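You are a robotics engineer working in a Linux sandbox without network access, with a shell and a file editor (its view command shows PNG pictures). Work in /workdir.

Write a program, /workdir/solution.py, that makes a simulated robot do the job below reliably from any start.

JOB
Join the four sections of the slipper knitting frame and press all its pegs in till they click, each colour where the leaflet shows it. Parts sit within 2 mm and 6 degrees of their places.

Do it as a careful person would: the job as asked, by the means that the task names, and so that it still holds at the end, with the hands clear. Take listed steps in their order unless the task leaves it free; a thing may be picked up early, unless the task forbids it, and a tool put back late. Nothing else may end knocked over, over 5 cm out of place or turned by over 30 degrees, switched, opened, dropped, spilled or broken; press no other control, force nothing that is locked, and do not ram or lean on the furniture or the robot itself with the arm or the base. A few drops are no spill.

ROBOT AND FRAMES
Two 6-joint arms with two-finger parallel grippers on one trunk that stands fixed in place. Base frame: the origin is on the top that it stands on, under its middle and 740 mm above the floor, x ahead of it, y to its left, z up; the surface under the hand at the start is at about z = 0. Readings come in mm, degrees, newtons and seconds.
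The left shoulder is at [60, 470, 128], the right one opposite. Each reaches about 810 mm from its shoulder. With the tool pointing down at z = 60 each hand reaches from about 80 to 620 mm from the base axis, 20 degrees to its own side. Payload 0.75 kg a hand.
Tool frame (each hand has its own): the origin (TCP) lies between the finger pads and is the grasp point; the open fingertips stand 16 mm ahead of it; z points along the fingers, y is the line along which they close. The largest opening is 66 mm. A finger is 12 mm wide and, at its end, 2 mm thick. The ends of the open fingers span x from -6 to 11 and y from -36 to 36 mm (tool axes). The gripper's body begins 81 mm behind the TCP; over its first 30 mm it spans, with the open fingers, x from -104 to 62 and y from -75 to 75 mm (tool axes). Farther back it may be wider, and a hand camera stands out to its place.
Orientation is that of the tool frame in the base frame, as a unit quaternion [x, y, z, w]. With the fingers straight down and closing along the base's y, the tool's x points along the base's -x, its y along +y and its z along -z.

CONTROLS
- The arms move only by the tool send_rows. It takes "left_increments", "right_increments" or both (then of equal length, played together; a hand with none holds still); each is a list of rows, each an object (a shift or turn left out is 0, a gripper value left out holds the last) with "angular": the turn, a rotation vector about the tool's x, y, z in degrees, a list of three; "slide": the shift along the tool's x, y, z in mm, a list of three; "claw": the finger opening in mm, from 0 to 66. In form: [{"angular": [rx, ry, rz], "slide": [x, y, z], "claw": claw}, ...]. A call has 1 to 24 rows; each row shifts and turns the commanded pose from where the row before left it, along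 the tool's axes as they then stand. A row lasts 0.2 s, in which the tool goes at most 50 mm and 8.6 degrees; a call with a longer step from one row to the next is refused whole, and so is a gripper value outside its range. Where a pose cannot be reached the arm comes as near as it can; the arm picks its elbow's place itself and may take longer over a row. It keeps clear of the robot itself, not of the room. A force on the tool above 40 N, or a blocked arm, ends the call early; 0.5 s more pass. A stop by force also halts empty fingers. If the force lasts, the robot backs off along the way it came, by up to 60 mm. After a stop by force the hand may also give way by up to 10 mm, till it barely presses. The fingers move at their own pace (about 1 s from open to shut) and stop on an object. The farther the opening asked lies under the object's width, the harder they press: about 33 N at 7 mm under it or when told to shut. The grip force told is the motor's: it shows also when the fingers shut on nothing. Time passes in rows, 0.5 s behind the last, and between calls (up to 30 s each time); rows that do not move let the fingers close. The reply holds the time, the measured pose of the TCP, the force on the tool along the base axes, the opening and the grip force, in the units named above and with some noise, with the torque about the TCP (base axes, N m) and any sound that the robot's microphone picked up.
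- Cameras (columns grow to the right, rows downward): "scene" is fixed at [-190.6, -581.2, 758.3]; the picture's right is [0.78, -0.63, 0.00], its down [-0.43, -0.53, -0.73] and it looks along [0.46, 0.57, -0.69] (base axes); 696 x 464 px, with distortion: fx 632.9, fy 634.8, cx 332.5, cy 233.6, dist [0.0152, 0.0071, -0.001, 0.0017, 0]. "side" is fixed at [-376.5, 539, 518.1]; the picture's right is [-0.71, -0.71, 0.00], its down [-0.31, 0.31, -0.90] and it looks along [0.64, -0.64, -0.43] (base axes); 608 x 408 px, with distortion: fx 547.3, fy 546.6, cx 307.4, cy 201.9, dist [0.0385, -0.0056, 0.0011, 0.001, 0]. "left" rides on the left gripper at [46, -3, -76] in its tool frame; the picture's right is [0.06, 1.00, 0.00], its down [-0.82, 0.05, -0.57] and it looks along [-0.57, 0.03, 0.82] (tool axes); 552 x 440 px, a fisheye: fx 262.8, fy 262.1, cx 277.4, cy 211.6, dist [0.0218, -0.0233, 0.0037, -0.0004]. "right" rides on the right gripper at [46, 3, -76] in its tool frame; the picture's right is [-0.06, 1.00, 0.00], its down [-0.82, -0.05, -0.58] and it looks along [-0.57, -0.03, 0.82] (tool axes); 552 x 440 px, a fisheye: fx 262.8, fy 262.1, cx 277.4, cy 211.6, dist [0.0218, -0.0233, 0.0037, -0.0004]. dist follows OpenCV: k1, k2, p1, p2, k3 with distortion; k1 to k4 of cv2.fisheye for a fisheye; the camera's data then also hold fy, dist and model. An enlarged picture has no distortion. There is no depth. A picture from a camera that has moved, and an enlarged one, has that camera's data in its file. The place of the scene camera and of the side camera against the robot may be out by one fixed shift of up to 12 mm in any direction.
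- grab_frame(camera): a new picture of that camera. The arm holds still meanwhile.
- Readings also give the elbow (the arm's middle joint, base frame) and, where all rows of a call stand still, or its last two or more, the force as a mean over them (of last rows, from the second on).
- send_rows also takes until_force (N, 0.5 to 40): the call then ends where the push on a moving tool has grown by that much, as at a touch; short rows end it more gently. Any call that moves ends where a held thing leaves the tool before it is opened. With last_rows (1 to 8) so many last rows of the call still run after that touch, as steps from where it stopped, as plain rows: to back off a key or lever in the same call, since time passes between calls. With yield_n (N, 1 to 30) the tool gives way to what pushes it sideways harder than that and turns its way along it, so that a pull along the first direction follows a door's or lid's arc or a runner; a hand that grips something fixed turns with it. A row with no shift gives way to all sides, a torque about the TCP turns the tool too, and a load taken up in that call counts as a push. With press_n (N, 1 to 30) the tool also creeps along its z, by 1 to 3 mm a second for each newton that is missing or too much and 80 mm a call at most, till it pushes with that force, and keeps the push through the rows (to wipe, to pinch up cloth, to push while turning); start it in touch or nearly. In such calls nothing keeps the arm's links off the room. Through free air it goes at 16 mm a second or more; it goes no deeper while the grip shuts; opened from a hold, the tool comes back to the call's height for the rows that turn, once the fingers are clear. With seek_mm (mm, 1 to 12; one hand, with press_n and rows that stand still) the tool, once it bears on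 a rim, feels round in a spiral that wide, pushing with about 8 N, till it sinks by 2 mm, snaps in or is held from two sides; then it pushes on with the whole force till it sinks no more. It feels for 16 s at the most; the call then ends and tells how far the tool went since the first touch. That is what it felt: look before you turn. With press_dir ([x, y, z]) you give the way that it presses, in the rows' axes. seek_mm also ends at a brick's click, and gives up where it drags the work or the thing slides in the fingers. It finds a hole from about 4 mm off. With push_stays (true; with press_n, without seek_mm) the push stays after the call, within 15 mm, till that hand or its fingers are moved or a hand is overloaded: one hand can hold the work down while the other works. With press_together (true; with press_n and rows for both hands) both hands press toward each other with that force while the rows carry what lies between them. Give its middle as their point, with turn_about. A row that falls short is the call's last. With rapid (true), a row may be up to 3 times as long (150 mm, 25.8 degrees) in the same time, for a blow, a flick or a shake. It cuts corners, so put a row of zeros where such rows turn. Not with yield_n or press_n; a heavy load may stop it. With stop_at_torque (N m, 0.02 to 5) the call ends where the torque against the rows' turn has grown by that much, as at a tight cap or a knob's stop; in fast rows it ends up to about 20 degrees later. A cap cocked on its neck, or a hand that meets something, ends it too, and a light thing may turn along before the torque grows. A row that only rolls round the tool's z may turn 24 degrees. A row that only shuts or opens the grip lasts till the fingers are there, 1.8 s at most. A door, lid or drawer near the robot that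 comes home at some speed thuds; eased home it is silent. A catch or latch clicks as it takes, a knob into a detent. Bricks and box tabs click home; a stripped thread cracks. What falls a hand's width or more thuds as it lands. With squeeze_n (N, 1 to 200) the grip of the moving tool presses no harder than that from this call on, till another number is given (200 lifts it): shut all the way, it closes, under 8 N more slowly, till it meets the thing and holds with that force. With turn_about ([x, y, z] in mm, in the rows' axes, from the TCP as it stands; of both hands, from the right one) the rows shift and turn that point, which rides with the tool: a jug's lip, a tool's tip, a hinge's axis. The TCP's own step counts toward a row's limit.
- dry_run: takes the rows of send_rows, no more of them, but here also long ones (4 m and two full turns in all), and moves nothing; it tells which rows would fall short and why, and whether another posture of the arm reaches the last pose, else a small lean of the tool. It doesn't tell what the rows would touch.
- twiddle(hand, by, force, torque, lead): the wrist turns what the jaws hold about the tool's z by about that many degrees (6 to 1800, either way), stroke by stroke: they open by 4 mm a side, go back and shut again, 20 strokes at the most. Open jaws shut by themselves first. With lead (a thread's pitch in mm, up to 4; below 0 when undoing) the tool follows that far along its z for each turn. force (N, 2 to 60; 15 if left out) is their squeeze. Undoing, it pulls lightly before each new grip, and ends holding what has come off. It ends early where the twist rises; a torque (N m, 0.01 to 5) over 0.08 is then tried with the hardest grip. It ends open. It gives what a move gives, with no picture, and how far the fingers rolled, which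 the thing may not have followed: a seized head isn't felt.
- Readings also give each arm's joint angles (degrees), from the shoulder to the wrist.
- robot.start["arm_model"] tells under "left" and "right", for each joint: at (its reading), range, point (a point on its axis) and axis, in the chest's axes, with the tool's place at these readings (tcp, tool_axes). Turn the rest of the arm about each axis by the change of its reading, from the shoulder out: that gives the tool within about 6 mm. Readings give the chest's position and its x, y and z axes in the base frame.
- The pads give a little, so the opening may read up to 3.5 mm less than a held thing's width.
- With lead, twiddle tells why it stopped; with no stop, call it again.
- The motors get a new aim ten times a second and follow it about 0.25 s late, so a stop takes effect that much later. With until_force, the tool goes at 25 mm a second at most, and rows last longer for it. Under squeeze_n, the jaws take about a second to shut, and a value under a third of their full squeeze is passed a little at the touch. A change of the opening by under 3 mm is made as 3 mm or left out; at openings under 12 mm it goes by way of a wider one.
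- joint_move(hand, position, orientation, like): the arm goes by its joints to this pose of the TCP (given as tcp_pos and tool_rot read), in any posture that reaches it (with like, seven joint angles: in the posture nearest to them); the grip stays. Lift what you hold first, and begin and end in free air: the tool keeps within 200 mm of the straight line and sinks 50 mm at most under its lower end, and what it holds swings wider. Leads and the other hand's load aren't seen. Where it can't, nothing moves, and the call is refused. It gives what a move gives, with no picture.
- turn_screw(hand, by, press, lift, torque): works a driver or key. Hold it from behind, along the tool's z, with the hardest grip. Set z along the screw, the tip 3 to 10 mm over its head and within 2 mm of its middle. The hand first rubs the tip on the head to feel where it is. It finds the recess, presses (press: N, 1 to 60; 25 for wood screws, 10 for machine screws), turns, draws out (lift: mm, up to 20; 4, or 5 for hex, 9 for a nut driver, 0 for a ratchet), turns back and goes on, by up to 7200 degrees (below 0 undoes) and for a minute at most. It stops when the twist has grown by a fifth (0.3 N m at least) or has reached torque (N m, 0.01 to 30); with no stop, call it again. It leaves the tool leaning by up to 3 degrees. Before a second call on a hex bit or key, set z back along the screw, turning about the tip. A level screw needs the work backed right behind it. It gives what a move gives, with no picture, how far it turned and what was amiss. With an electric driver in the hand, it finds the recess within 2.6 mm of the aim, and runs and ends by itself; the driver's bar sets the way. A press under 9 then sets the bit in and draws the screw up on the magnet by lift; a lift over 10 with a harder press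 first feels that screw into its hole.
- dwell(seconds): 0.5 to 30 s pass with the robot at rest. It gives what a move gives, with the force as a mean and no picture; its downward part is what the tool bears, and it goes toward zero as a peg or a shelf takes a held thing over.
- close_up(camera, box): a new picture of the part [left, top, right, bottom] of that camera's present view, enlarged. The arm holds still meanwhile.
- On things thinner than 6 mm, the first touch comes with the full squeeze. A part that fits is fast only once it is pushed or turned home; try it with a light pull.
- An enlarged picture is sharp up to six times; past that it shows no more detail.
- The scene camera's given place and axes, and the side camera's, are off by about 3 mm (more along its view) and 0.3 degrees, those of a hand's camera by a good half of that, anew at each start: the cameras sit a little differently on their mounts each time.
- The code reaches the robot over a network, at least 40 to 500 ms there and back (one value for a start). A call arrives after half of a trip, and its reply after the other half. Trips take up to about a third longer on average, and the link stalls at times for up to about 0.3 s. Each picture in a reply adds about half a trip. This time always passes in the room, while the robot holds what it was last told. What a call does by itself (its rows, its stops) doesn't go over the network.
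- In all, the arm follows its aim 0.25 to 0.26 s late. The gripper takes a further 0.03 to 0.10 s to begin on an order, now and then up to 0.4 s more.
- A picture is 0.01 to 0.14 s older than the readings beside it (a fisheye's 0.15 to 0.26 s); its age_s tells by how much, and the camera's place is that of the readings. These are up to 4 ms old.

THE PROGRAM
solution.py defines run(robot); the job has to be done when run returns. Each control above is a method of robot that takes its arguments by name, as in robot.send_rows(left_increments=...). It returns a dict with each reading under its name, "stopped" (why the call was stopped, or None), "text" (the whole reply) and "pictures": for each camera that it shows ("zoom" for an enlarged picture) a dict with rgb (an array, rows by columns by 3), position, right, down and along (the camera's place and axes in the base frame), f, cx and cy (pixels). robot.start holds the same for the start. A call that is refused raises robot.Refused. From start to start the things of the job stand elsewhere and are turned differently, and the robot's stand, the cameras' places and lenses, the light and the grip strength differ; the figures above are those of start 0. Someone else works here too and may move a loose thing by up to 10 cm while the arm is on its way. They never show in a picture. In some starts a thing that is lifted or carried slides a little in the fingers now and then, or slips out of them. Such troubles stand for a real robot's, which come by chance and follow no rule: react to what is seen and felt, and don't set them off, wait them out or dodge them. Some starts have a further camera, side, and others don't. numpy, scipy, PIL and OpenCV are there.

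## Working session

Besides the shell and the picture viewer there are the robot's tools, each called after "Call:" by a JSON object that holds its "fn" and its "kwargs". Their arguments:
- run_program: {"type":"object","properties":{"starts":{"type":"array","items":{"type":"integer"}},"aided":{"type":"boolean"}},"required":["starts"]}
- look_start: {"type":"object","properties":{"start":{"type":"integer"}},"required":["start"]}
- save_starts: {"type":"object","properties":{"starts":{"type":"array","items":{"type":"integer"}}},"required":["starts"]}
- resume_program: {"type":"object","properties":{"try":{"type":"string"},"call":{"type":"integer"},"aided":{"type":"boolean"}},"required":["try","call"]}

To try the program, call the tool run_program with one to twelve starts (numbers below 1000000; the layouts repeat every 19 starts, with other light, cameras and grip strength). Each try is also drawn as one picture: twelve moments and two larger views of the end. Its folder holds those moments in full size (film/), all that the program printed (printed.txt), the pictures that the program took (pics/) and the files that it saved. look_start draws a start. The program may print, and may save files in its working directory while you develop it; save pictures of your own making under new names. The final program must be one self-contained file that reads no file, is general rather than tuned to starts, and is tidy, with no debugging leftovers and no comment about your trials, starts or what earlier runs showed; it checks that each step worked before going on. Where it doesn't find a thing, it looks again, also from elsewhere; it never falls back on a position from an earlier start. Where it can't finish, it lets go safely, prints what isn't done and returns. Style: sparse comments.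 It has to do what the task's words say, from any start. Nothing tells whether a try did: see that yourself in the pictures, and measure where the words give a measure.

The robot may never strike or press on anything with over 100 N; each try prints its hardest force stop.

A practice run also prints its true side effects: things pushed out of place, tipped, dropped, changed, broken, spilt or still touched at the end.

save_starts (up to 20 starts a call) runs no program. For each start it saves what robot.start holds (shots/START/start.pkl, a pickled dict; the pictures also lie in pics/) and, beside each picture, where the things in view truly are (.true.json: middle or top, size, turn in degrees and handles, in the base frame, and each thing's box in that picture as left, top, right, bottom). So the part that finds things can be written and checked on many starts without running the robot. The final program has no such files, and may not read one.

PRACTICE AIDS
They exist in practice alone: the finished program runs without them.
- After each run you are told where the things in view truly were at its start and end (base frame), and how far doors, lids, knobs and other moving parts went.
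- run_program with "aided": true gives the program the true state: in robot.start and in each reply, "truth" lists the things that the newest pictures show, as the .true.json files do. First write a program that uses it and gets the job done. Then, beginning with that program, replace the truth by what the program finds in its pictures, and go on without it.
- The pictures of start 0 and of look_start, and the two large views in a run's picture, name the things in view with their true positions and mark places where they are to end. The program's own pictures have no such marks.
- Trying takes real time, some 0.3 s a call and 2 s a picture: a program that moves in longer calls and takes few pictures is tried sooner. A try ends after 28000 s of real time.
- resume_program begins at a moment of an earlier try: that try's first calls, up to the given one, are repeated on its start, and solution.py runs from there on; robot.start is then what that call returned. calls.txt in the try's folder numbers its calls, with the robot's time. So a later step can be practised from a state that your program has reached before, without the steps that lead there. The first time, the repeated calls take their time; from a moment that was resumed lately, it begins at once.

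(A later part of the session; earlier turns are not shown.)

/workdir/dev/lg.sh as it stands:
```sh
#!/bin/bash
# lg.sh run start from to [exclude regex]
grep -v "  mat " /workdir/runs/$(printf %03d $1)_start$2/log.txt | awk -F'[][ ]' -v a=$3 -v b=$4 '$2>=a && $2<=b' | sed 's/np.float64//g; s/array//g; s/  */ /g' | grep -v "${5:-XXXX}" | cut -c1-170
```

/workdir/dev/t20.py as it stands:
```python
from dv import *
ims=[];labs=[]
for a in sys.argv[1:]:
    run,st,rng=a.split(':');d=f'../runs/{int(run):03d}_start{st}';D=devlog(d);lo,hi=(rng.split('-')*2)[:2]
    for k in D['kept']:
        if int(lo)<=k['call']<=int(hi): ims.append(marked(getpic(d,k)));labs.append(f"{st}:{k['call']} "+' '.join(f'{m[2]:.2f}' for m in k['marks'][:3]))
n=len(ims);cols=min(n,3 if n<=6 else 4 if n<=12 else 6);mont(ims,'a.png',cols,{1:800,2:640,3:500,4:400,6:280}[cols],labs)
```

View /workdir/v/a.png

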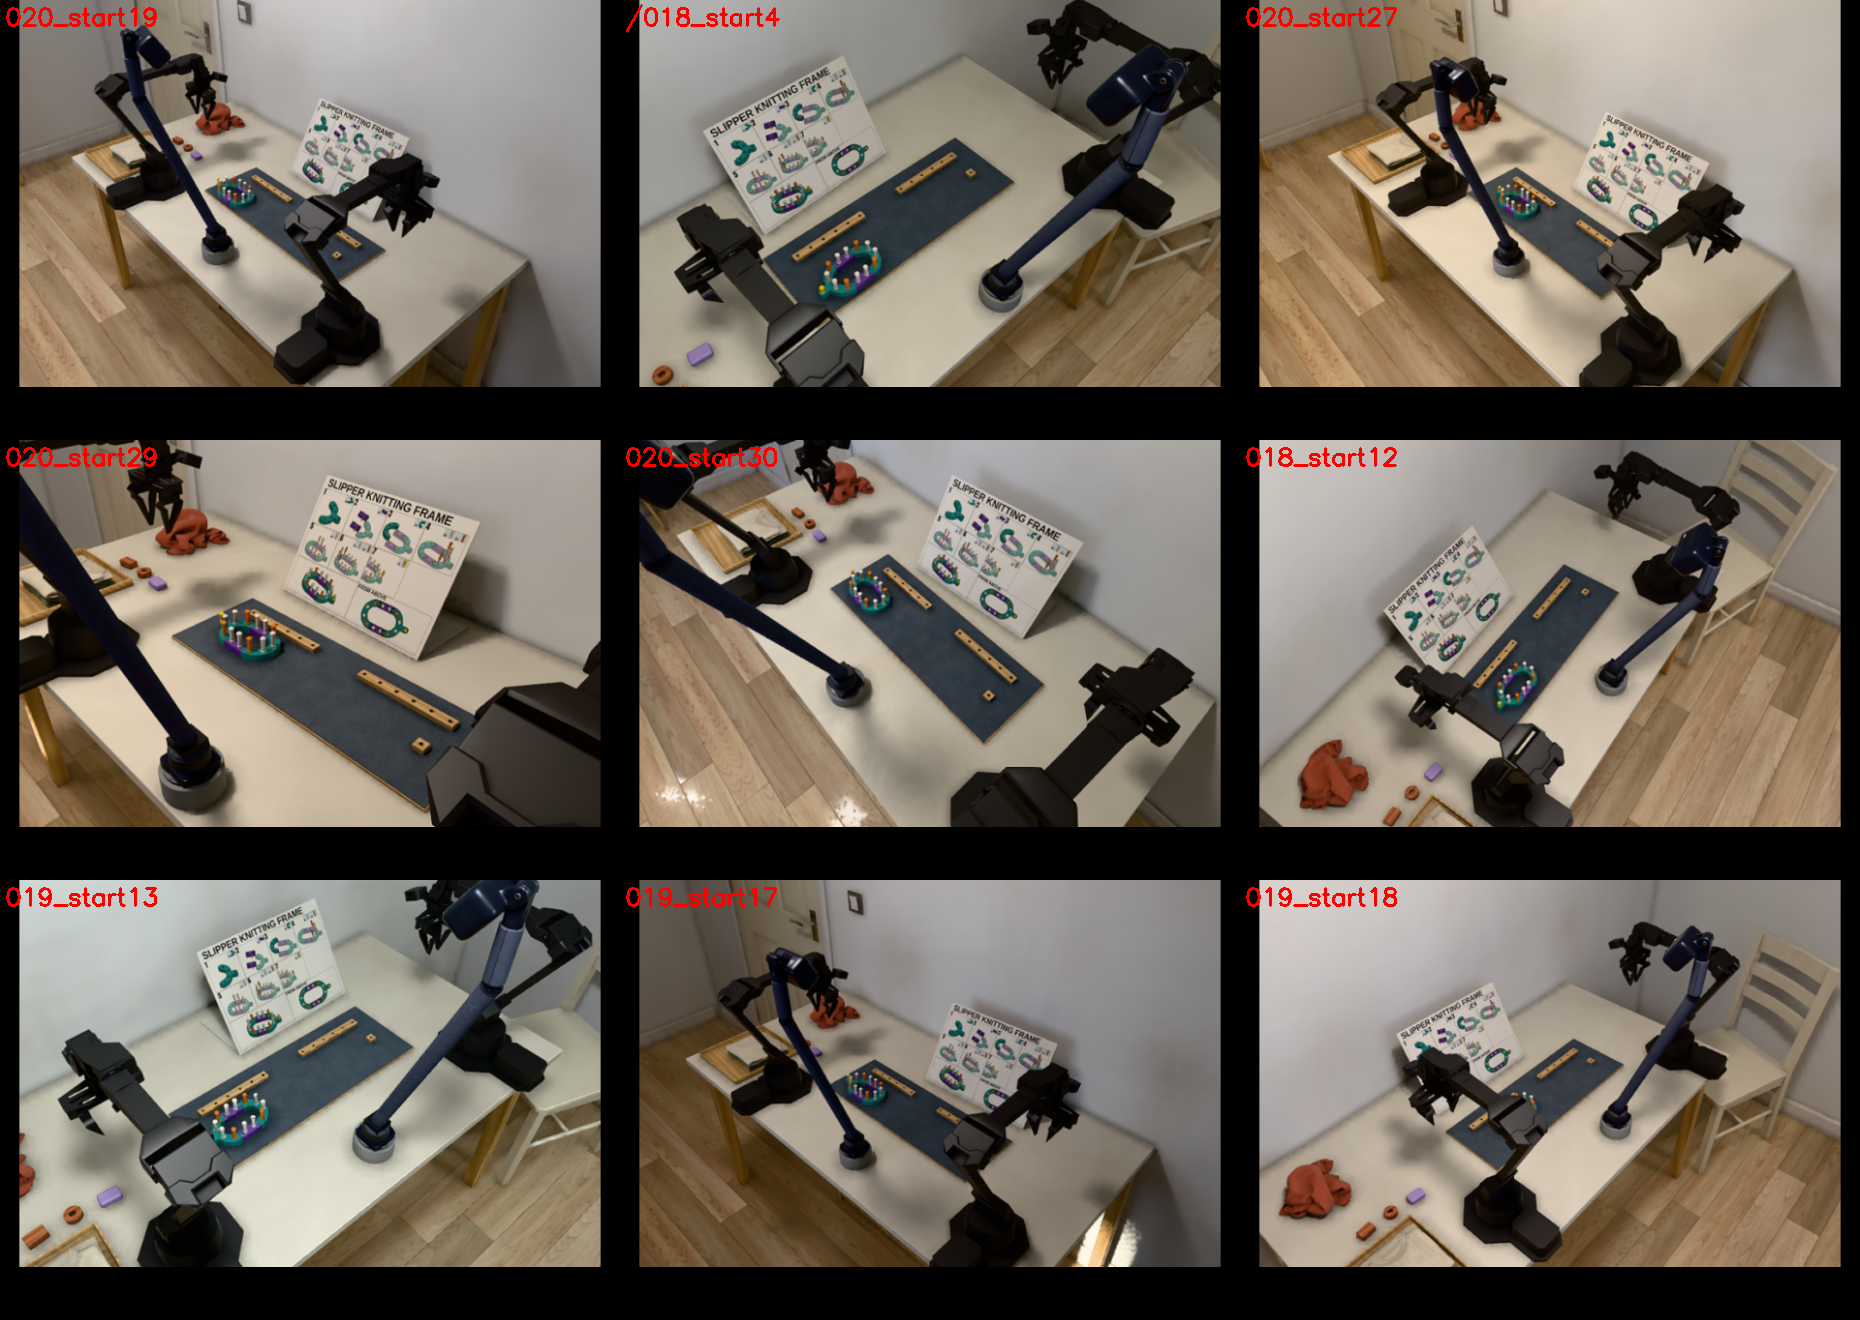

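```bash
cd /workdir/dev && ./lg.sh 20 24 236 425 'miss|mat ' | cut -c1-220
```

```text
[240 442] frame 0.96 [-0.33 -0. -0.74 0.17 -0.41 -0.23]
[240 442] lugged 0.96 [-0.01 -0.01 0.01 -0. -0.02 0.03]
[240 442] straight 0.95 [ 0.08 0.01 -0. 0. 0. 0.09]
[240 442] joined [([ 0.57, 0.43, 0.25, 0.36, 0.08, -0.78])]
[240 442] extra straight [-127.4 -8.35 13.62] 0.8511249401627573
[240 442] == checkpoint 
[240 442] STEP add_section (2,)
[240 442] take straight [-69.09 213.62 33.95] left cost 11.4 31.3 2
[243 449] refit straight [((0.39), (5.6), ([-5.63, 3.12, -6.77]))]
[243 449] seek straight [-69.09 213.62 33.95]
[249 465] SETBACK the straight part was not where it had been
[251 471] frame 0.97 [0.45 0.77 0.28 0.13 0.12 0.02]
[251 471] lugged 0.97 [ 0. 0.02 0. -0. -0.01 -0.03]
[251 471] straight 0.97 [-0.04 -0.01 -0. 0. 0. 0.01]
[251 471] joined [([ 0.5 , 0.39, 0.26, 0.36, 0.09, -0.73])]
[251 471] STEP add_section (2,)
[251 471] take straight [-68.09 218.59 37.95] left cost 2.3 36.3 0
[254 477] refit straight [((0.38), (13.9), ([-7.9 , -0.59, -2.8 ]))]
[254 477] seek straight [-68.09 218.59 37.95]
[262 498] SETBACK the straight part was not where it had been
[264 504] frame 0.95 [-0.36 -0.66 -0.12 -0.08 -0.05 0. ]
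[264 504] lugged 0.96 [-0.01 -0.01 0.01 -0. -0.02 0.03]
[264 504] straight 0.94 [ 0.05 0. -0. 0. 0. -0.04]
[264 504] joined [([ 0.58, 0.41, 0.26, 0.37, 0.11, -0.81])]
[264 504] STEP add_section (2,)
[264 504] take straight [-69.39 213.93 33.7 ] left cost 21.3 28.3 -2.5
[268 515] refit straight [((0.21), (13.4), ([-7.71, -4.24, 0.01]))]
[268 515] seek straight [-69.39 213.93 33.7 ]
[280 546] SETBACK the straight part was not where it had been
[282 550] frame 0.96 [ 1.13 1.28 0.34 0.05 0.03 -0.02]
[282 550] lugged 0.99 [-0. -0.02 0. -0. -0.01 0.02]
[282 550] straight 0.92 [-0.01 0.03 -0.01 0.01 -0. 0.06]
[282 550] joined [([ 0.59, 0.47, 0.26, 0.38, 0.12, -0.76])]
[282 550] STEP add_section (2,)
[282 550] take straight [-78.69 205.96 32.85] left cost 2.0 36.3 0
[285 556] refit straight [((0.64), (2.1), ([ 1.45, 4.23, -9.67]))]
[289 564] at grasp [ 1.03 -0.11 -0.19] [ 0.1 -1. -0.4]
[291 568] opening 21.1 33.0
[292 568] in hand straight 0.87 [ 1.06 -0.14 -6.15 1.56 7.93 1.06]
[294 573] in hand straight 0.88 [-0.06 -0.02 0.09 0.01 0.17 -0.05]
[296 576] down [-0.15 0.65 -0.55] [-0.5 -1.4 -0.1]
[300 580] refit straight [((0.97), (-1.0), ([ 1.18, -0.96, -0.65]))]
[300 580] take straight [-82.97 35.74 16.35] left cost 0.0 36.3 0
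[302 582] refit straight [((0.96), (-1.0), ([-0.69, 1.08, 0.23]))]
[307 589] at grasp [ 0.61 0.69 -0.03] [ 0.3 0.9 -0.6]
[309 592] opening 21.1 32.8
[310 592] in hand straight 0.9 [-0.45 -0.85 0.04 -1.79 -0.09 -0.19]
[313 599] in hand straight 0.9 [ 0.02 0.01 -0.18 0.48 -0.21 0.09]
[313 599] frame 0.76 [-0.97 -0.63 -0.08 0.38 0.16 -0.4 ]
[315 601] in hand straight 0.9 [ 0.02 0.02 0.04 0.01 -0.02 -0.02]
[315 601] frame 0.69 [-0.11 -0.07 0.08 0.08 0.24 -0.06]
[315 601] miss [0.29 0.05] [-0.04 -0.17 0.27] 4.2
[317 603] in hand straight 0.93 [-0.28 -0.01 0.31 -0.41 -0.14 -0.07]
[317 603] frame 0.71 [ 0.18 1.56 0.48 -0.01 -0.05 -1.35]
[317 603] entered? 0 [-0.21 0.85 -2.46] 2.5 [ 1.69 -0.71 0.87] [-0.9 0.7 1.2]
[320 607] in hand straight 0.76 [ 0.12 0.08 -0.08 0.5 0.36 -0.07]
[320 607] frame 0.71 [-1.63 -1.84 -0.41 -0.11 -0.05 0.89]
[320 607] seated [-0.84 0.24 -0.13 -0.53 0.46 -0.76] [-0.5 -0.7 4.7]
[325 614] frame 0.7 [-0.35 0.45 -1.18 0.03 0.19 -0.78]
[325 614] lugged 0.98 [-0.02 0.08 0.01 -0. -0.02 -0.42]
[325 614] straight 0.24 [-0.14 0.74 0. -0. -0. 0.09]
[325 614] straight 0.95 [ 0.45 -0.1 0. 0. 0. 0.84]
[325 614] joined [([ 0.35, 0.19, 0.25, 0.38, 0.14, -0.35]), ([-0.11, 0.19, 0.2 , -0.24, 0.13, -0.27])]
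[325 614] out of seat 0.24416979783412054 0.0
[327 616] SETBACK the straight section is not in its seat
[329 621] frame 0.92 [ 0.08 0.19 0.89 -0.34 -0.43 -0.18]
[329 621] lugged 0.92 [ 0. -0. 0. -0. -0.01 -0. ]
[329 621] joined []
[329 621] STEP add_section (2,)
[329 621] take straight [-76.64 210.42 16. ] left cost 3.8 36.3 0
[332 626] refit straight [((0.0), (-2.2), ([-0.51, -0.25, -0.27]))]
[332 626] seek straight [-76.64 210.42 16. ]
[344 654] SETBACK the straight part was not where it had been
[346 658] frame 0.92 [-0.09 -0.35 0.12 0.01 0.07 0.01]
[346 658] lugged 0.92 [ 0. -0. -0. -0. -0.01 -0. ]
[346 658] joined []
[346 658] STEP add_section (2,)
[346 658] take straight [ -3.98 207.34 16.59] left cost 5.9 36.3 0
[348 664] refit straight [((0.98), (-0.7), ([-1.22, 1.64, -0.19]))]
[353 672] at grasp [ 0.78 -0.8 0.97] [-0.1 -0.7 0.6]
[355 675] opening 21.1 32.8
[356 675] in hand straight 0.81 [-0.06 -0.61 -0.07 -1.8 0.42 0.46]
[359 682] in hand straight 0.87 [-0.01 0.13 -0.01 1.92 0.02 -0.03]
[361 685] down [ 1.34 -0.51 -0.89] [ 3. -4.6 -0.2]
[365 689] refit straight [((0.96), (-1.6), ([ 0.14, 0.08, -1.04]))]
[365 689] take straight [-126.86 -10.83 13.02] left cost 0.0 36.3 0
[368 699] refit straight [((0.87), (-1.4), ([-1.3 , 2.39, 1.31]))]
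[371 704] at grasp [-0.93 -0.06 -0.34] [-0.3 -1.1 -0.9]
[373 706] opening 21.1 32.7
[374 706] in hand straight 0.89 [ 0.06 -0.03 0.35 1.77 0.21 -0.35]
[377 714] in hand straight 0.89 [-0. 0.04 -0.04 -0.29 0.01 -0.1 ]
[377 714] frame 0.95 [ 0.6 -0.3 0.16 -0.26 0.03 0.54]
[380 717] in hand straight 0.88 [-0.03 0. 0.04 0.15 -0.04 0.02]
[380 717] frame 0.86 [ 0.1 0.15 0.23 -0.03 0.19 0.02]
[380 717] miss [-0.24 0.86] [ 0.09 -0.05 -0.04] 4.2
[381 719] miss [0.21 0.39] [ 0. 0.03 -0.04] 4.4
[383 721] in hand straight 0.84 [-0.25 -0.04 0.24 -0.03 0.09 0.09]
[383 721] frame 0.88 [ 0.6 1.57 0.16 -0.01 -0.04 -1.56]
[383 721] entered? 0 [-0.37 0.43 -4.02] 4.0 [ 1.56 -1.54 1.65] [-0.9 1.7 -1.2]
[386 725] in hand straight 0.77 [ 0.09 0.02 -0.05 0.35 0.02 0.01]
[386 725] frame 0.88 [-0.33 -2.64 -0.43 0.16 -0.06 2.44]
[386 725] seated [ 0.13 0.97 1.27 -0.6 0.29 -2.33] [ 0.6 -1.2 1.6]
[389 730] take straight [-34.47 -72.49 15.96] left cost 0.0 36.3 0
[391 733] refit straight [((0.91), (-1.2), ([-0.69, -2.08, 0.07]))]
[398 744] at grasp [ 0.77 0.17 -0.61] [ 2.1 -4.7 0. ]
[400 747] opening 21.1 32.8
[401 747] in hand straight 0.83 [-0.07 -0.61 -0.2 -0.78 0.15 -0.18]
[403 751] in hand straight 0.88 [ 0.02 -0.03 -0.13 -0.49 -0.04 0.11]
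[403 751] frame 0.87 [-0.54 0.04 0.24 0.61 0.15 0.02]
[406 754] in hand straight 0.88 [-0.03 0.01 0.09 -0.42 0.04 -0.11]
[406 754] frame 0.83 [-0.27 -0.24 -0.38 0.03 0.03 0.06]
[406 754] miss [2.05 0.41] [-0.58 -0.23 0.33] 5.9
[407 756] miss [1.18 0.01] [-0.18 -0.15 0.16] 5.8
[408 757] miss [-1.44 1.26] [ 0.48 -0.46 0.01] 5.9
[409 758] miss [-0.3 0.74] [ 0.15 -0.31 0.01] 5.6
[410 760] miss [-0.04 -0.36] [ 0.15 -0.15 -0.48] 5.7
[411 761] miss [ 0.09 -0.47] [ 0.15 -0.14 0.33] 5.8
[412 763] miss [ 0.27 -0.35] [-0.1 -0.22 0.33] 5.8
[414 765] in hand straight 0.82 [-0.15 -0. 0.24 -0.22 -0.06 0.03]
[414 765] frame 0.84 [ 0.93 0.84 0.3 -0.05 -0.21 -0.08]
[414 765] entered? 0 [-0.5 0.31 -3.71] 3.7 [ 1.55 -1. -0.22] [ 0.8 -0.6 -1.2]
[417 769] in hand straight 0.77 [ 0.02 0.03 0.02 0.35 0.06 -0.04]
[417 769] frame 0.89 [-0.22 -0.04 -0.6 -0.37 -0.1 -0.56]
[417 769] seated [ 0.51 -0.12 0.44 -0.25 0.1 0.95] [ 0.4 -0.6 3.5]
[422 775] frame 0.89 [-0.47 0.1 0.71 -0.12 -0.02 0.13]
[422 775] lugged 1.0 [ 0.02 0.13 -0.01 -0. -0.01 -0.17]
[422 775] straight 0.98 [ 0.14 -0.52 -0. 0.01 -0. 1.52]
[422 775] straight 0.94 [-0.16 -0.08 -0. -0.01 -0. -0.05]
[422 775] joined [([ 0.12, 0.24, 0.24, 0.22, 0.21, -0.64]), ([ 0.44, 0.02, 0.16, -0. , 0.32, 0.07])]
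[422 775] == checkpoint 
[422 775] STEP add_section (3,)
[422 775] take plain [112.28 132.23 15.77] left cost 1.5 32.5 0
[424 781] refit plain [((0.94), (-1.3), ([-0.04, 0.62, 0.26]))]
```

```bash
cd /workdir/dev && python t20.py 20:24:228-252 20:24:292 20:24:325 20:24:329
```

```text
(no output)
```

View /workdir/v/a.png

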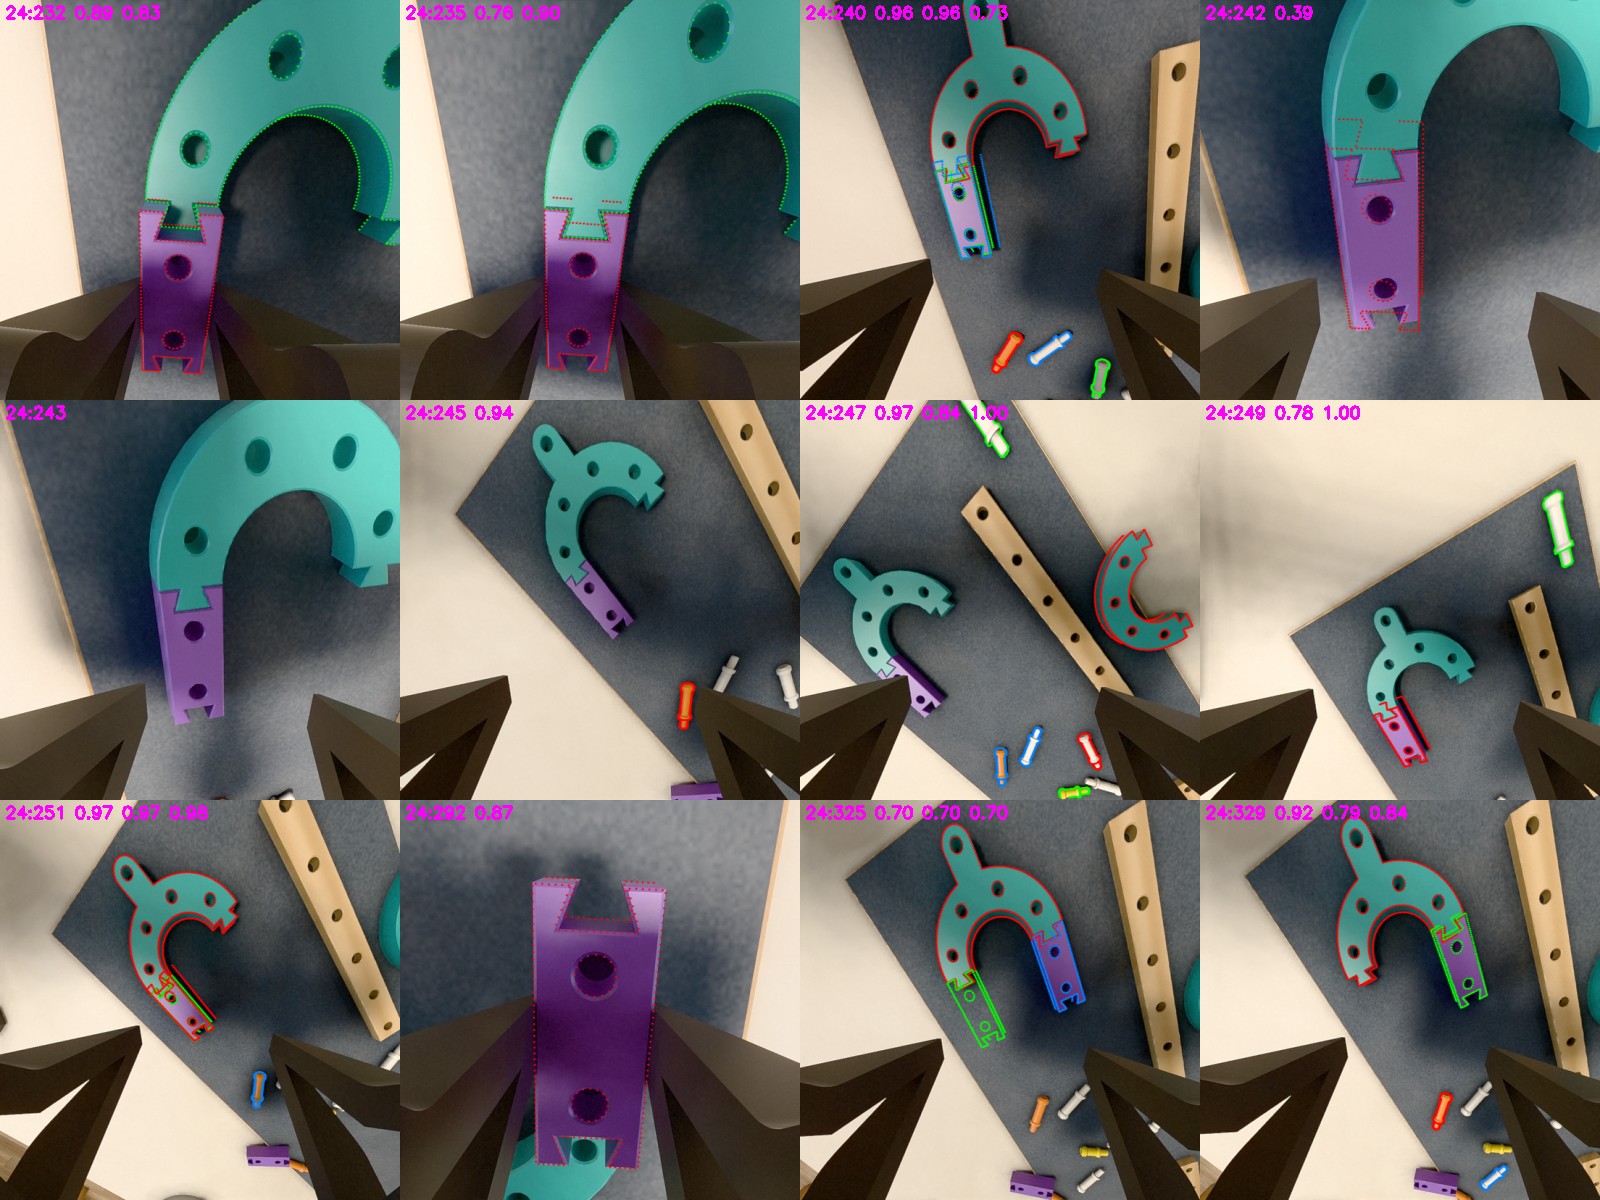

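```bash
cd /workdir/dev && ./lg.sh 20 27 120 145 'miss|mat ' | cut -c1-200; echo; ./lg.sh 20 20 96 106 'miss|mat ' | cut -c1-200; echo; ./lg.sh 20 24 135 153 'miss|mat ' | cut -c1-200; echo; ./lg.sh 20 21 236 244 'miss|mat ' | cut -c1-200; echo;  ./lg.sh 20 29 255 360 'mat |miss' | cut -c1-200
```

```text
[120 242] at grasp [ 0.01 0.41 -0.03] [ 0. 1.8 -1. ]
[122 245] opening 22.4 33.0
[123 245] in hand lugged 0.9 [ 0.09 0.33 0.33 0.68 -0.58 -1.74]
[126 254] in hand lugged 0.84 [-0.06 0.05 -0.11 0.21 -0.21 -0.1 ]
[128 257] down [-0.08 -1. -0.41] [-0.4 0.6 0.9]
[132 261] refit lugged [((0.91), (-0.8), ([-0.45, -0.04, -0.36]))]
[134 263] frame 0.9 [ 0.31 -0.35 0.54 -0.33 0.14 0.24]
[134 263] lugged 0.9 [ 0. -0. 0. 0. -0. 0.01]
[134 263] joined []
[134 263] == checkpoint 
[134 263] STEP add_section (1,)
[134 263] take straight [-76.29 -24.04 15.9 ] left cost 0.0 36.3 0
[138 275] refit straight [((0.0), (-2.7), ([-0.05, -7.65, -0.2 ]))]
[138 275] seek straight [-76.29 -24.04 15.9 ]
[140 280] SETBACK the straight part was not where it had been
[142 284] frame 0.9 [ 0.15 -0.77 -0.3 -0.16 -0.4 -0.18]
[142 284] lugged 0.9 [ 0. -0. -0. -0. -0.02 -0. ]
[142 284] joined []
[142 284] STEP add_section (1,)
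[142 284] take straight [-31.09 -90.33 15.34] left cost 0.0 36.3 0
[145 295] refit straight [((0.92), (-1.7), ([-1.64, -0.89, 0.25]))]

[96 195] calibrated right [-15.26 -2.96 0.21 0.1 0.53 -0.47 0.11 -0.59 0.31 1.7 -3.39 3.25 0. 0.03 0.06 -0.21 -0.14 0.05 0.49 1.97 0.41 -0.01 0.03 0.03] [0.47 0.36 0.36 0
[96 195] == checkpoint 
[96 195] {'lugged': 0, 'plain': 0, 'straight': 0, 'white': 0, 'orange': 0, 'yellow': 0}
[96 195] STEP search_until (<function Builder.build.<locals>.<lambda> at 0x7f2761824360>,)
[96 195] == checkpoint 
[96 195] STEP add_section (0,)
[96 195] site left [-42. 231.5] 90.0 cost 6.0
[96 195] take white [-85.27 270.32 14.09] left cost 2.4 26.2 0
[101 229] refit white [((0.09), (-0.6), ([-7.62, 0.26, -0.59]))]
[101 229] seek white [-85.27 270.32 14.09]
[103 233] SETBACK the white part was not where it had been
[103 233] STEP add_section (0,)
[103 233] site left [-42. 231.5] 90.0 cost 6.0
[103 233] take white [ 13.12 267.67 14.63] left cost 2.4 26.2 0
[105 238] refit white [((0.99), (0.1), ([ 0.3 , -0.11, -0.48]))]

[135 271] at grasp [ 0.5 -0.62 0.52] [ 1.1 -0.7 -0.4]
[137 274] opening 7.8 32.6
[138 274] in hand white 0.76 [-0.04 -0.5 -0.17 0.12 0.46 0.21]
[140 278] in hand white 0.75 [-0.04 -0.04 0.1 0.03 0.09 0.02]
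[142 282] down [ 0.13 -1.29 -0.55] [ 1.7 -1.9 0.4]
[146 286] refit white [((0.99), (0.1), ([ 0.96, -1.77, 0.17]))]
[146 286] take white [ -2.84 271.62 13.52] left cost 3.6 26.2 0
[149 290] refit white [((0.06), (0.0), ([1.71, 2.46, 0.62]))]
[149 290] seek white [ -2.84 271.62 13.52]
[151 294] SETBACK the white part was not where it had been
[151 294] STEP add_section (0,)
[151 294] site left [-42. 241.5] 90.0 cost 6.2420952955694275
[151 294] take white [-69.64 199. 13.64] left cost 2.7 26.2 0
[153 300] refit white [((1.0), (0.2), ([0.24, 0.88, 0.71]))]

[238 425] frame 0.97 [-0.14 0.94 -0.78 -0.71 -0.14 -0.08]
[238 425] lugged 1.0 [-0.02 -0.06 0.01 -0. -0.02 0.26]
[238 425] straight 0.96 [ 0.19 0.07 -0. 0. 0. -0.51]
[238 425] straight 0.94 [-0.02 -0.01 0. 0.01 -0. 0.32]
[238 425] joined [([ 0.26, 0.43, 0.15, 0.2 , 0.08, -0.8 ]), ([ 0.74, -0.32, 0.15, -0.4 , -0.2 , 0.38])]
[238 425] == checkpoint 
[238 425] STEP add_section (3,)
[238 425] take plain [-55.79 220.63 15.92] left cost 0.0 37.5 0
[242 436] refit plain [((0.0), (-3.4), ([ 1.79, 2.84, -1.34])), ((0.95), (-0.4), ([-8.57, 28.46, 0.99]))]
[242 436] SETBACK the plain part has shifted

[256 445] in hand plain 0.93 [-0.08 -0.04 0.11 -0.08 0.28 0.08]
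[256 445] frame 0.75 [-0.11 0.21 0.01 0.03 -0.18 -0.09]
[256 445] straight 1.0 [ 0.05 -0.01 0. 0. -0. 0.06]
[256 445] straight 0.0 [0. 0. 0. 0. 0. 0.]
[256 445] entered? 0 [ 0.24 -0.48 0.65] -0.7 [-0.01 0.06 0.19] [-2. 2.4 3. ]
[258 447] in hand plain 0.95 [-0.11 0.03 0.07 0.19 0.5 0.12]
[258 447] frame 0.72 [-0.35 -0.18 -0.06 -0.02 -0.03 -0.06]
[258 447] straight 1.0 [ 0.05 -0. -0. 0. -0. 0.05]
[258 447] straight 0.0 [ 0. -0. 0. -0. -0. 0.]
[258 447] entered? 3 [ 0.29 -0.31 0.39] -0.7 [0.54 0.25 0.37] [-1.6 0.9 6.3]
[260 448] in hand plain 0.95 [-0.14 0.02 0.07 0.09 0.54 0.07]
[260 448] frame 0.71 [-0.16 -0.32 -0.13 0.05 -0.01 0.22]
[260 448] straight 1.0 [ 0.04 -0. -0. 0. -0. 0.02]
[260 448] straight 0.0 [0. 0. 0. 0. 0. 0.]
[260 448] entered? 3 [ 0.04 -0.2 0.14] -0.8 [1.12 0.36 0.25] [ 0.2 -1.7 8.4]
[262 450] in hand plain 0.87 [-0.39 0.1 0.02 2.58 3.3 0.37]
[262 450] frame 0.72 [ 0.01 0.26 -0.5 0.03 -0.14 0.04]
[262 450] straight 1.0 [ 0.01 -0. -0. 0. -0.01 -0. ]
[262 450] straight 0.0 [-0. 0. 0. 0. -0. -0.]
[262 450] entered? 3 [0.1 0.57 0.19] -2.9 [4.23 3.17 0.5 ] [-0.9 -1.3 9.9]
[265 453] in hand plain 0.92 [-0.2 0. 0.21 -0.76 0.17 -0.07]
[265 453] frame 0.69 [ 0.06 -0.35 0.39 0.04 -0.11 0.18]
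[265 453] straight 1.0 [-0. 0. -0. 0. -0. -0.03]
[265 453] straight 0.0 [ 0. 0. 0. -0. -0. 0.]
[265 453] miss [1.61 0.39] [-0.14 0.58 0.36] 4.5
[266 455] miss [-0.92 -0.24] [-0.72 0.45 0.23] 4.4
[267 456] miss [-0.21 0.67] [-0.6 0.68 0.11] 4.4
[268 457] miss [ 0.27 -0.17] [-0.48 0.44 0.01] 4.2
[270 459] in hand plain 0.95 [-0.15 0.01 0.21 -0.6 0.28 0.09]
[270 459] frame 0.71 [ 0.13 -0.09 0.14 0.02 0.04 0.24]
[270 459] straight 1.0 [ 0. 0. 0. 0. -0. -0.02]
[270 459] straight 0.0 [-0. 0. 0. 0. -0. -0.]
[270 459] entered? 0 [ 0.32 -1.19 0.57] -0.9 [ 0.48 -0.74 -0.09] [-2.1 1.4 4.6]
[274 464] in hand plain 0.96 [-0. -0.02 0. -0.01 0.01 -0.01]
[274 464] frame 0.71 [ 0.7 0.67 0.78 0.02 -0.09 -0.01]
[274 464] straight 1.0 [-0.01 0. -0. 0. -0. -0.04]
[274 464] straight 0.0 [ 0. 0. 0. -0. -0. -0.]
[274 464] miss [-0.75 0.16] [ 0.14 -0. 0.06] 3.7
[275 465] miss [-1.02 0.08] [ 0.14 -0.12 0.06] 3.9
[276 467] miss [-0.93 0.17] [ 0.14 -0.12 -0.05] 4.0
[277 468] miss [ 1.01 -0.89] [ 0.6 -0.34 -0.03] 4.6
[278 469] miss [0.13 0.05] [ 0.49 -0.11 -0.04] 4.3
[280 471] in hand plain 0.98 [-0.19 0.03 0.12 -0.17 0.66 0.1 ]
[280 471] frame 0.71 [-1.02 -0.47 -0.86 -0.04 0.22 0.11]
[280 471] straight 1.0 [ 0.02 -0. -0. 0. -0. -0. ]
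[280 471] straight 0.0 [ 0. 0. 0. 0. -0. -0.]
[280 471] entered? 0 [-0.25 -0.58 0.96] -1.2 [-0.38 0.69 0.28] [-1.4 1. 5.6]
[282 473] in hand plain 0.97 [-0.02 0.01 -0.01 -0.02 -0.02 -0.02]
[282 473] frame 0.7 [ 0.03 -0.08 -0. -0.02 0.01 -0.03]
[282 473] straight 1.0 [ 0.03 -0. -0. -0. -0. 0. ]
[282 473] straight 0.0 [ 0. 0. 0. 0. 0. -0.]
[282 473] entered? 3 [ 0.94 -1.3 0.64] -0.7 [-0.07 0.45 0.3 ] [-0.5 1.6 8.4]
[286 477] in hand plain 0.97 [ 0.01 -0.02 0.07 -0.18 -0.07 0. ]
[286 477] frame 0.7 [-0.09 -0.16 0.24 -0.08 -0.02 -0.05]
[286 477] straight 1.0 [ 0.01 -0. -0. -0. -0. -0.01]
[286 477] straight 0.0 [0. 0. 0. 0. 0. 0.]
[286 477] miss [-1.45 -0.68] [-0.2 0.22 -0.08] 4.6
[287 479] miss [-0.19 0.2 ] [0.14 0.48 0.15] 4.6
[289 481] in hand plain 0.97 [ 0. 0. 0.02 0.05 0.12 -0.01]
[289 481] frame 0.71 [ 0.34 0.44 0.17 0.07 -0.09 -0.07]
[289 481] straight 1.0 [ 0. -0. -0. -0. -0. -0.02]
[289 481] straight 0.0 [ 0. 0. 0. -0. 0. -0.]
[289 481] entered? 0 [-0.12 -0.46 0.94] -1.4 [-0.66 0.33 -0.19] [-3. 3. 2.]
[291 482] in hand plain 0.98 [-0.01 0.01 -0.03 0.06 0.02 0. ]
[291 482] frame 0.7 [-0.65 -0.32 -0.28 -0.04 0.09 0.01]
[291 482] straight 1.0 [ 0.01 0. -0. -0. 0. -0.02]
[291 482] straight 0.0 [ 0. 0. 0. 0. -0. 0.]
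[291 482] entered? 3 [-0.17 -0.23 1.04] -1.4 [-0.56 0.35 -0.12] [-0.7 1. 5.6]
[293 484] in hand plain 0.98 [-0.01 -0. 0.03 -0.03 -0. 0. ]
[293 484] frame 0.71 [-0.02 -0.16 -0.12 -0.02 -0.01 -0.02]
[293 484] straight 1.0 [ 0.01 -0. -0. -0. 0. -0.01]
[293 484] straight 0.0 [0. 0. 0. 0. 0. 0.]
[293 484] entered? 3 [ 0.12 -0.47 0.89] -1.2 [-0.47 0.29 -0.08] [-2. 1.7 6.8]
[295 486] in hand plain 0.99 [-0.14 0.05 0.09 0.27 0.74 0.12]
[295 486] frame 0.7 [-0.01 0.22 0.01 0.03 -0.03 -0.01]
[295 486] straight 1.0 [ 0.02 -0. -0. -0. -0. -0. ]
[295 486] straight 0.0 [ 0. -0. 0. -0. 0. -0.]
[295 486] entered? 3 [-0.01 -0.56 0.33] -0.5 [0.31 0.59 0.04] [-0.8 0.1 11. ]
[299 490] in hand plain 0.98 [ 0. -0. 0.08 -0.47 -0.17 -0.07]
[299 490] frame 0.7 [ 0.4 -0.32 0.19 -0. -0. 0.03]
[299 490] straight 1.0 [ 0.01 -0. -0. -0. -0. -0. ]
[299 490] straight 0.0 [ 0. 0. -0. -0. 0. 0.]
[299 490] miss [-0.25 0.11] [0.12 0.61 0.22] 4.4
[301 492] in hand plain 0.98 [-0.02 -0.01 -0.07 0.42 0.21 0.06]
[301 492] frame 0.72 [-0.35 0.2 0.05 0.01 -0.04 -0.12]
[301 492] straight 1.0 [ 0.01 0. -0. -0. -0. -0.02]
[301 492] straight 0.0 [ 0. -0. 0. -0. 0. -0.]
[301 492] entered? 0 [ 1.22 -0.14 0.95] -1.3 [-0.6 0.42 -0.03] [-0.9 1.3 6.8]
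[304 495] in hand plain 0.98 [ 0.01 0.02 -0. -0.16 -0.14 -0.02]
[304 495] frame 0.71 [ 0.24 -0.31 -0.06 -0.08 0.02 -0.02]
[304 495] straight 1.0 [ 0.01 0. -0. -0. -0. -0.01]
[304 495] straight 0.0 [ 0. 0. 0. -0. 0. 0.]
[304 495] miss [-0.15 1.02] [ 0.18 0.33 -0.05] 4.0
[305 497] miss [-0.21 1. ] [0.18 0.34 0.06] 4.1
[306 498] miss [ 1.19 -0.16] [ 0.53 -0.02 -0.25] 4.5
[307 500] miss [ 0.91 -0.2 ] [ 0.42 -0.01 -0.03] 4.6
[308 501] miss [-0.96 1.25] [ 0.07 0.45 -0.06] 4.0
[309 502] miss [-0.02 0.24] [ 0.3 0.11 -0.04] 4.6
[311 504] in hand plain 0.99 [-0.01 -0.01 -0.01 0.32 0.28 0.04]
[311 504] frame 0.7 [-0.6 -0.31 -0.18 0.02 -0.12 -0.34]
[311 504] straight 1.0 [-0.01 0. -0. -0. 0. -0.03]
[311 504] straight 0.0 [ 0. 0. 0. -0. -0. -0.]
[311 504] entered? 0 [0.38 0.51 1.22] -1.7 [-0.79 0.99 0.28] [-1.9 0.7 8. ]
[313 506] in hand plain 0.99 [ 0. 0.01 0.02 -0.03 0.02 0.01]
[313 506] frame 0.7 [-0.23 -0.13 0.16 -0.02 -0.04 -0.24]
[313 506] straight 1.0 [-0.01 0. 0. 0. 0. -0.05]
[313 506] straight 0.0 [ 0. 0. 0. -0. 0. 0.]
[313 506] entered? 3 [0.81 0.43 1.04] -1.5 [-0.69 0.89 0.52] [-0.6 0.7 7.1]
[315 507] in hand plain 0.99 [-0. 0.01 -0.02 0.1 0.06 0.01]
[315 507] frame 0.7 [-0.15 -0.13 -0. -0.01 -0.01 -0.08]
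[315 507] straight 1.0 [-0.02 0. 0. 0. 0. -0.02]
[315 507] straight 0.0 [ 0. 0. 0. -0. -0. -0.]
[315 507] entered? 3 [0.96 0.47 0.99] -1.4 [-0.59 0.96 0.58] [-0.8 -0.4 9.4]
[316 509] SETBACK the plain part would not go in
[321 519] down [ 2.56 -1.27 0.83] [ 1.7 -5.7 0.8]
[325 522] refit plain [((0.98), (-1.1), ([-0.7 , -0.14, -0.76]))]
[327 526] frame 0.79 [-1.03 0.15 -0.44 -0.14 -0.45 -1.98]
[327 526] lugged 0.97 [ 0.03 -0.03 -0. -0. -0.01 0.05]
[327 526] straight 0.93 [-0.58 -0.76 -0.01 0.01 -0. 1.5 ]
[327 526] straight 0.87 [-0.12 0.15 -0. -0. -0. -0.23]
[327 526] joined [([ 0.51, -0.34, 0.16, 0.32, 0.04, 1.39]), ([ 0.12, -0.02, 0.06, 0.07, 0.24, 0.33])]
[327 526] STEP add_section (3,)
[327 526] take plain [-82.07 -73.42 16.24] left cost 2.0 37.5 0
[329 532] refit plain [((0.97), (-0.6), ([0.05, 0.02, 0.33]))]
[337 544] at grasp [-1.3 1.09 1.18] [ 1. -3. 0.3]
[339 547] opening 22.2 33.0
[340 547] in hand plain 0.93 [ 0.43 0.57 -0.14 0.11 0.05 0.5 ]
[342 550] in hand plain 0.95 [-0.03 0.08 -0.09 0.36 -0.06 0.03]
[342 550] frame 0.86 [1.21 0.49 0.63 0.12 0.22 0.54]
[342 550] straight 1.0 [-0.05 0.02 -0. -0. 0. -0.07]
[342 550] straight 0.0 [ 0. -0. 0. 0. -0. -0.]
[346 555] in hand plain 0.93 [-0.02 -0.01 0.05 0.01 0.06 0.01]
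[346 555] frame 0.85 [-0.12 -0.9 0.05 -0.15 0.06 -0.06]
[346 555] straight 1.0 [-0.03 0.01 -0. -0. 0. -0.01]
[346 555] straight 0.0 [ 0. -0. 0. -0. 0. 0.]
[346 555] miss [0.16 0.49] [-0.26 0.26 -0. ] 5.0
[347 556] miss [0.16 0.49] [-0.26 0.26 -0. ] 5.0
[348 558] miss [0.16 0.49] [-0.26 0.26 -0. ] 5.0
[349 559] miss [0.17 0.47] [-0.26 0.26 -0. ] 5.1
[351 561] in hand plain 0.95 [-0.05 -0.01 0. 0.03 0.06 0.03]
[351 561] frame 0.73 [-0.49 -0.21 0.23 -0.03 -0.34 -1.37]
[351 561] straight 1.0 [-0.13 0.02 -0. -0. 0.01 -0.16]
[351 561] straight 0.0 [ 0. 0. 0. 0. -0. 0.]
[351 561] entered? 0 [ 0.32 1.15 -4.47] 4.0 [-0.73 0.95 1.2 ] [0.9 0. 0.2]
[354 565] in hand plain 0.9 [ 0.02 0.09 -0.07 0.44 0.02 0.12]
[354 565] frame 0.82 [-1.06 -0.08 -0.34 0.15 0.45 -0.18]
[354 565] seated [1.15 0.47 0.51 0.19 0.39 0.48] [ 1.6 -3. 7.7]
[359 571] frame 0.83 [-0.21 0.7 -0.95 -0.03 0.1 0.23]
[359 571] lugged 0.98 [-0.05 -0.11 0.01 -0. -0.02 0.22]
[359 571] straight 0.88 [-0.69 0.03 -0. 0.01 -0. -0.27]
[359 571] straight 0.98 [-0.59 -0.76 -0. -0.01 -0. 0.64]
[359 571] plain 1.0 [-0.05 0. 0.01 -0. -0.01 -0.16]
[359 571] joined [([-0.21, -0.06, 0.15, 0.33, 0.07, 0.65]), ([-0.56, -0.56, 0.07, 0.06, 0.25, 0.75]), ([ 0.84, 0.66, 0.26, -0.13, -0.27, -0.05])]
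[359 571] == checkpoint 
[359 571] STEP fit_peg ((0, 0),)
[359 571] take orange [-33.99 -51.2 14.05] left cost 0.0 26.2 0
```

```bash
cd /workdir/dev && ./lg.sh 20 29 228 256 'mat |miss' | cut -c1-200; python t20.py 20:29:236-256 20:29:327 20:29:346 20:29:351
```

```text
[232 408] frame 0.85 [ 0.94 1.01 -0.28 -0.01 -0.26 0.61]
[232 408] lugged 1.0 [-0. -0.01 0.01 -0. -0.01 0.02]
[232 408] straight 0.51 [-0.3 -0.4 0. 0. -0. 0.4]
[232 408] straight 0.95 [ 0.06 0.03 -0. -0.01 0. -0.42]
[232 408] joined [([ 0.69, 0.48, 0.2 , 0.31, 0.07, -0.59]), ([ 0.31, -0.23, 0.06, 0.07, 0.23, 0.62])]
[232 408] == checkpoint 
[232 408] STEP add_section (3,)
[232 408] take plain [ -71.65 -108.85 16.04] left cost 0.0 37.5 0
[234 414] refit plain [((0.94), (-1.5), ([-0.95, -0.42, 0.13]))]
[241 425] at grasp [-1.3 0.67 -0.71] [-0.7 0.8 -0.3]
[243 428] opening 22.0 32.8
[244 428] in hand plain 0.87 [-0.51 0.84 -0.2 0.31 -0.46 -3.77]
[247 434] in hand plain 0.92 [-0.08 0.18 -0.02 0.44 0.14 -0.04]
[247 434] frame 0.73 [2.12 0.6 0.97 0.07 0.89 2.82]
[247 434] straight 1.0 [ 0.06 -0.09 -0.01 0. 0. 0.53]
[247 434] straight 0.0 [0. 0. 0. 0. 0. 0.]
[250 437] in hand plain 0.93 [ 0.03 -0.05 0.04 -0.08 -0.04 0.1 ]
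[250 437] frame 0.71 [-0.29 -0.7 -0.62 -0.07 0.01 0.11]
[250 437] straight 1.0 [ 0.1 -0.02 -0. 0. -0. 0.14]
[250 437] straight 0.0 [ 0. 0. -0. -0. 0. -0.]
[250 437] miss [ 1.22 -0.67] [-0.06 0.32 -0.05] 6.9
[251 439] miss [-0.68 0.67] [-0.53 0.65 0.06] 6.6
[252 440] miss [ 0.69 -0.06] [-0.29 0.54 -0.05] 6.6
[253 442] miss [ 0.59 -0.06] [-0.29 0.54 -0.05] 6.6
[254 443] miss [ 0.51 -0.08] [-0.29 0.54 -0.05] 6.7
[256 445] in hand plain 0.93 [-0.08 -0.04 0.11 -0.08 0.28 0.08]
[256 445] frame 0.75 [-0.11 0.21 0.01 0.03 -0.18 -0.09]
[256 445] straight 1.0 [ 0.05 -0.01 0. 0. -0. 0.06]
[256 445] straight 0.0 [0. 0. 0. 0. 0. 0.]
[256 445] entered? 0 [ 0.24 -0.48 0.65] -0.7 [-0.01 0.06 0.19] [-2. 2.4 3. ]
```

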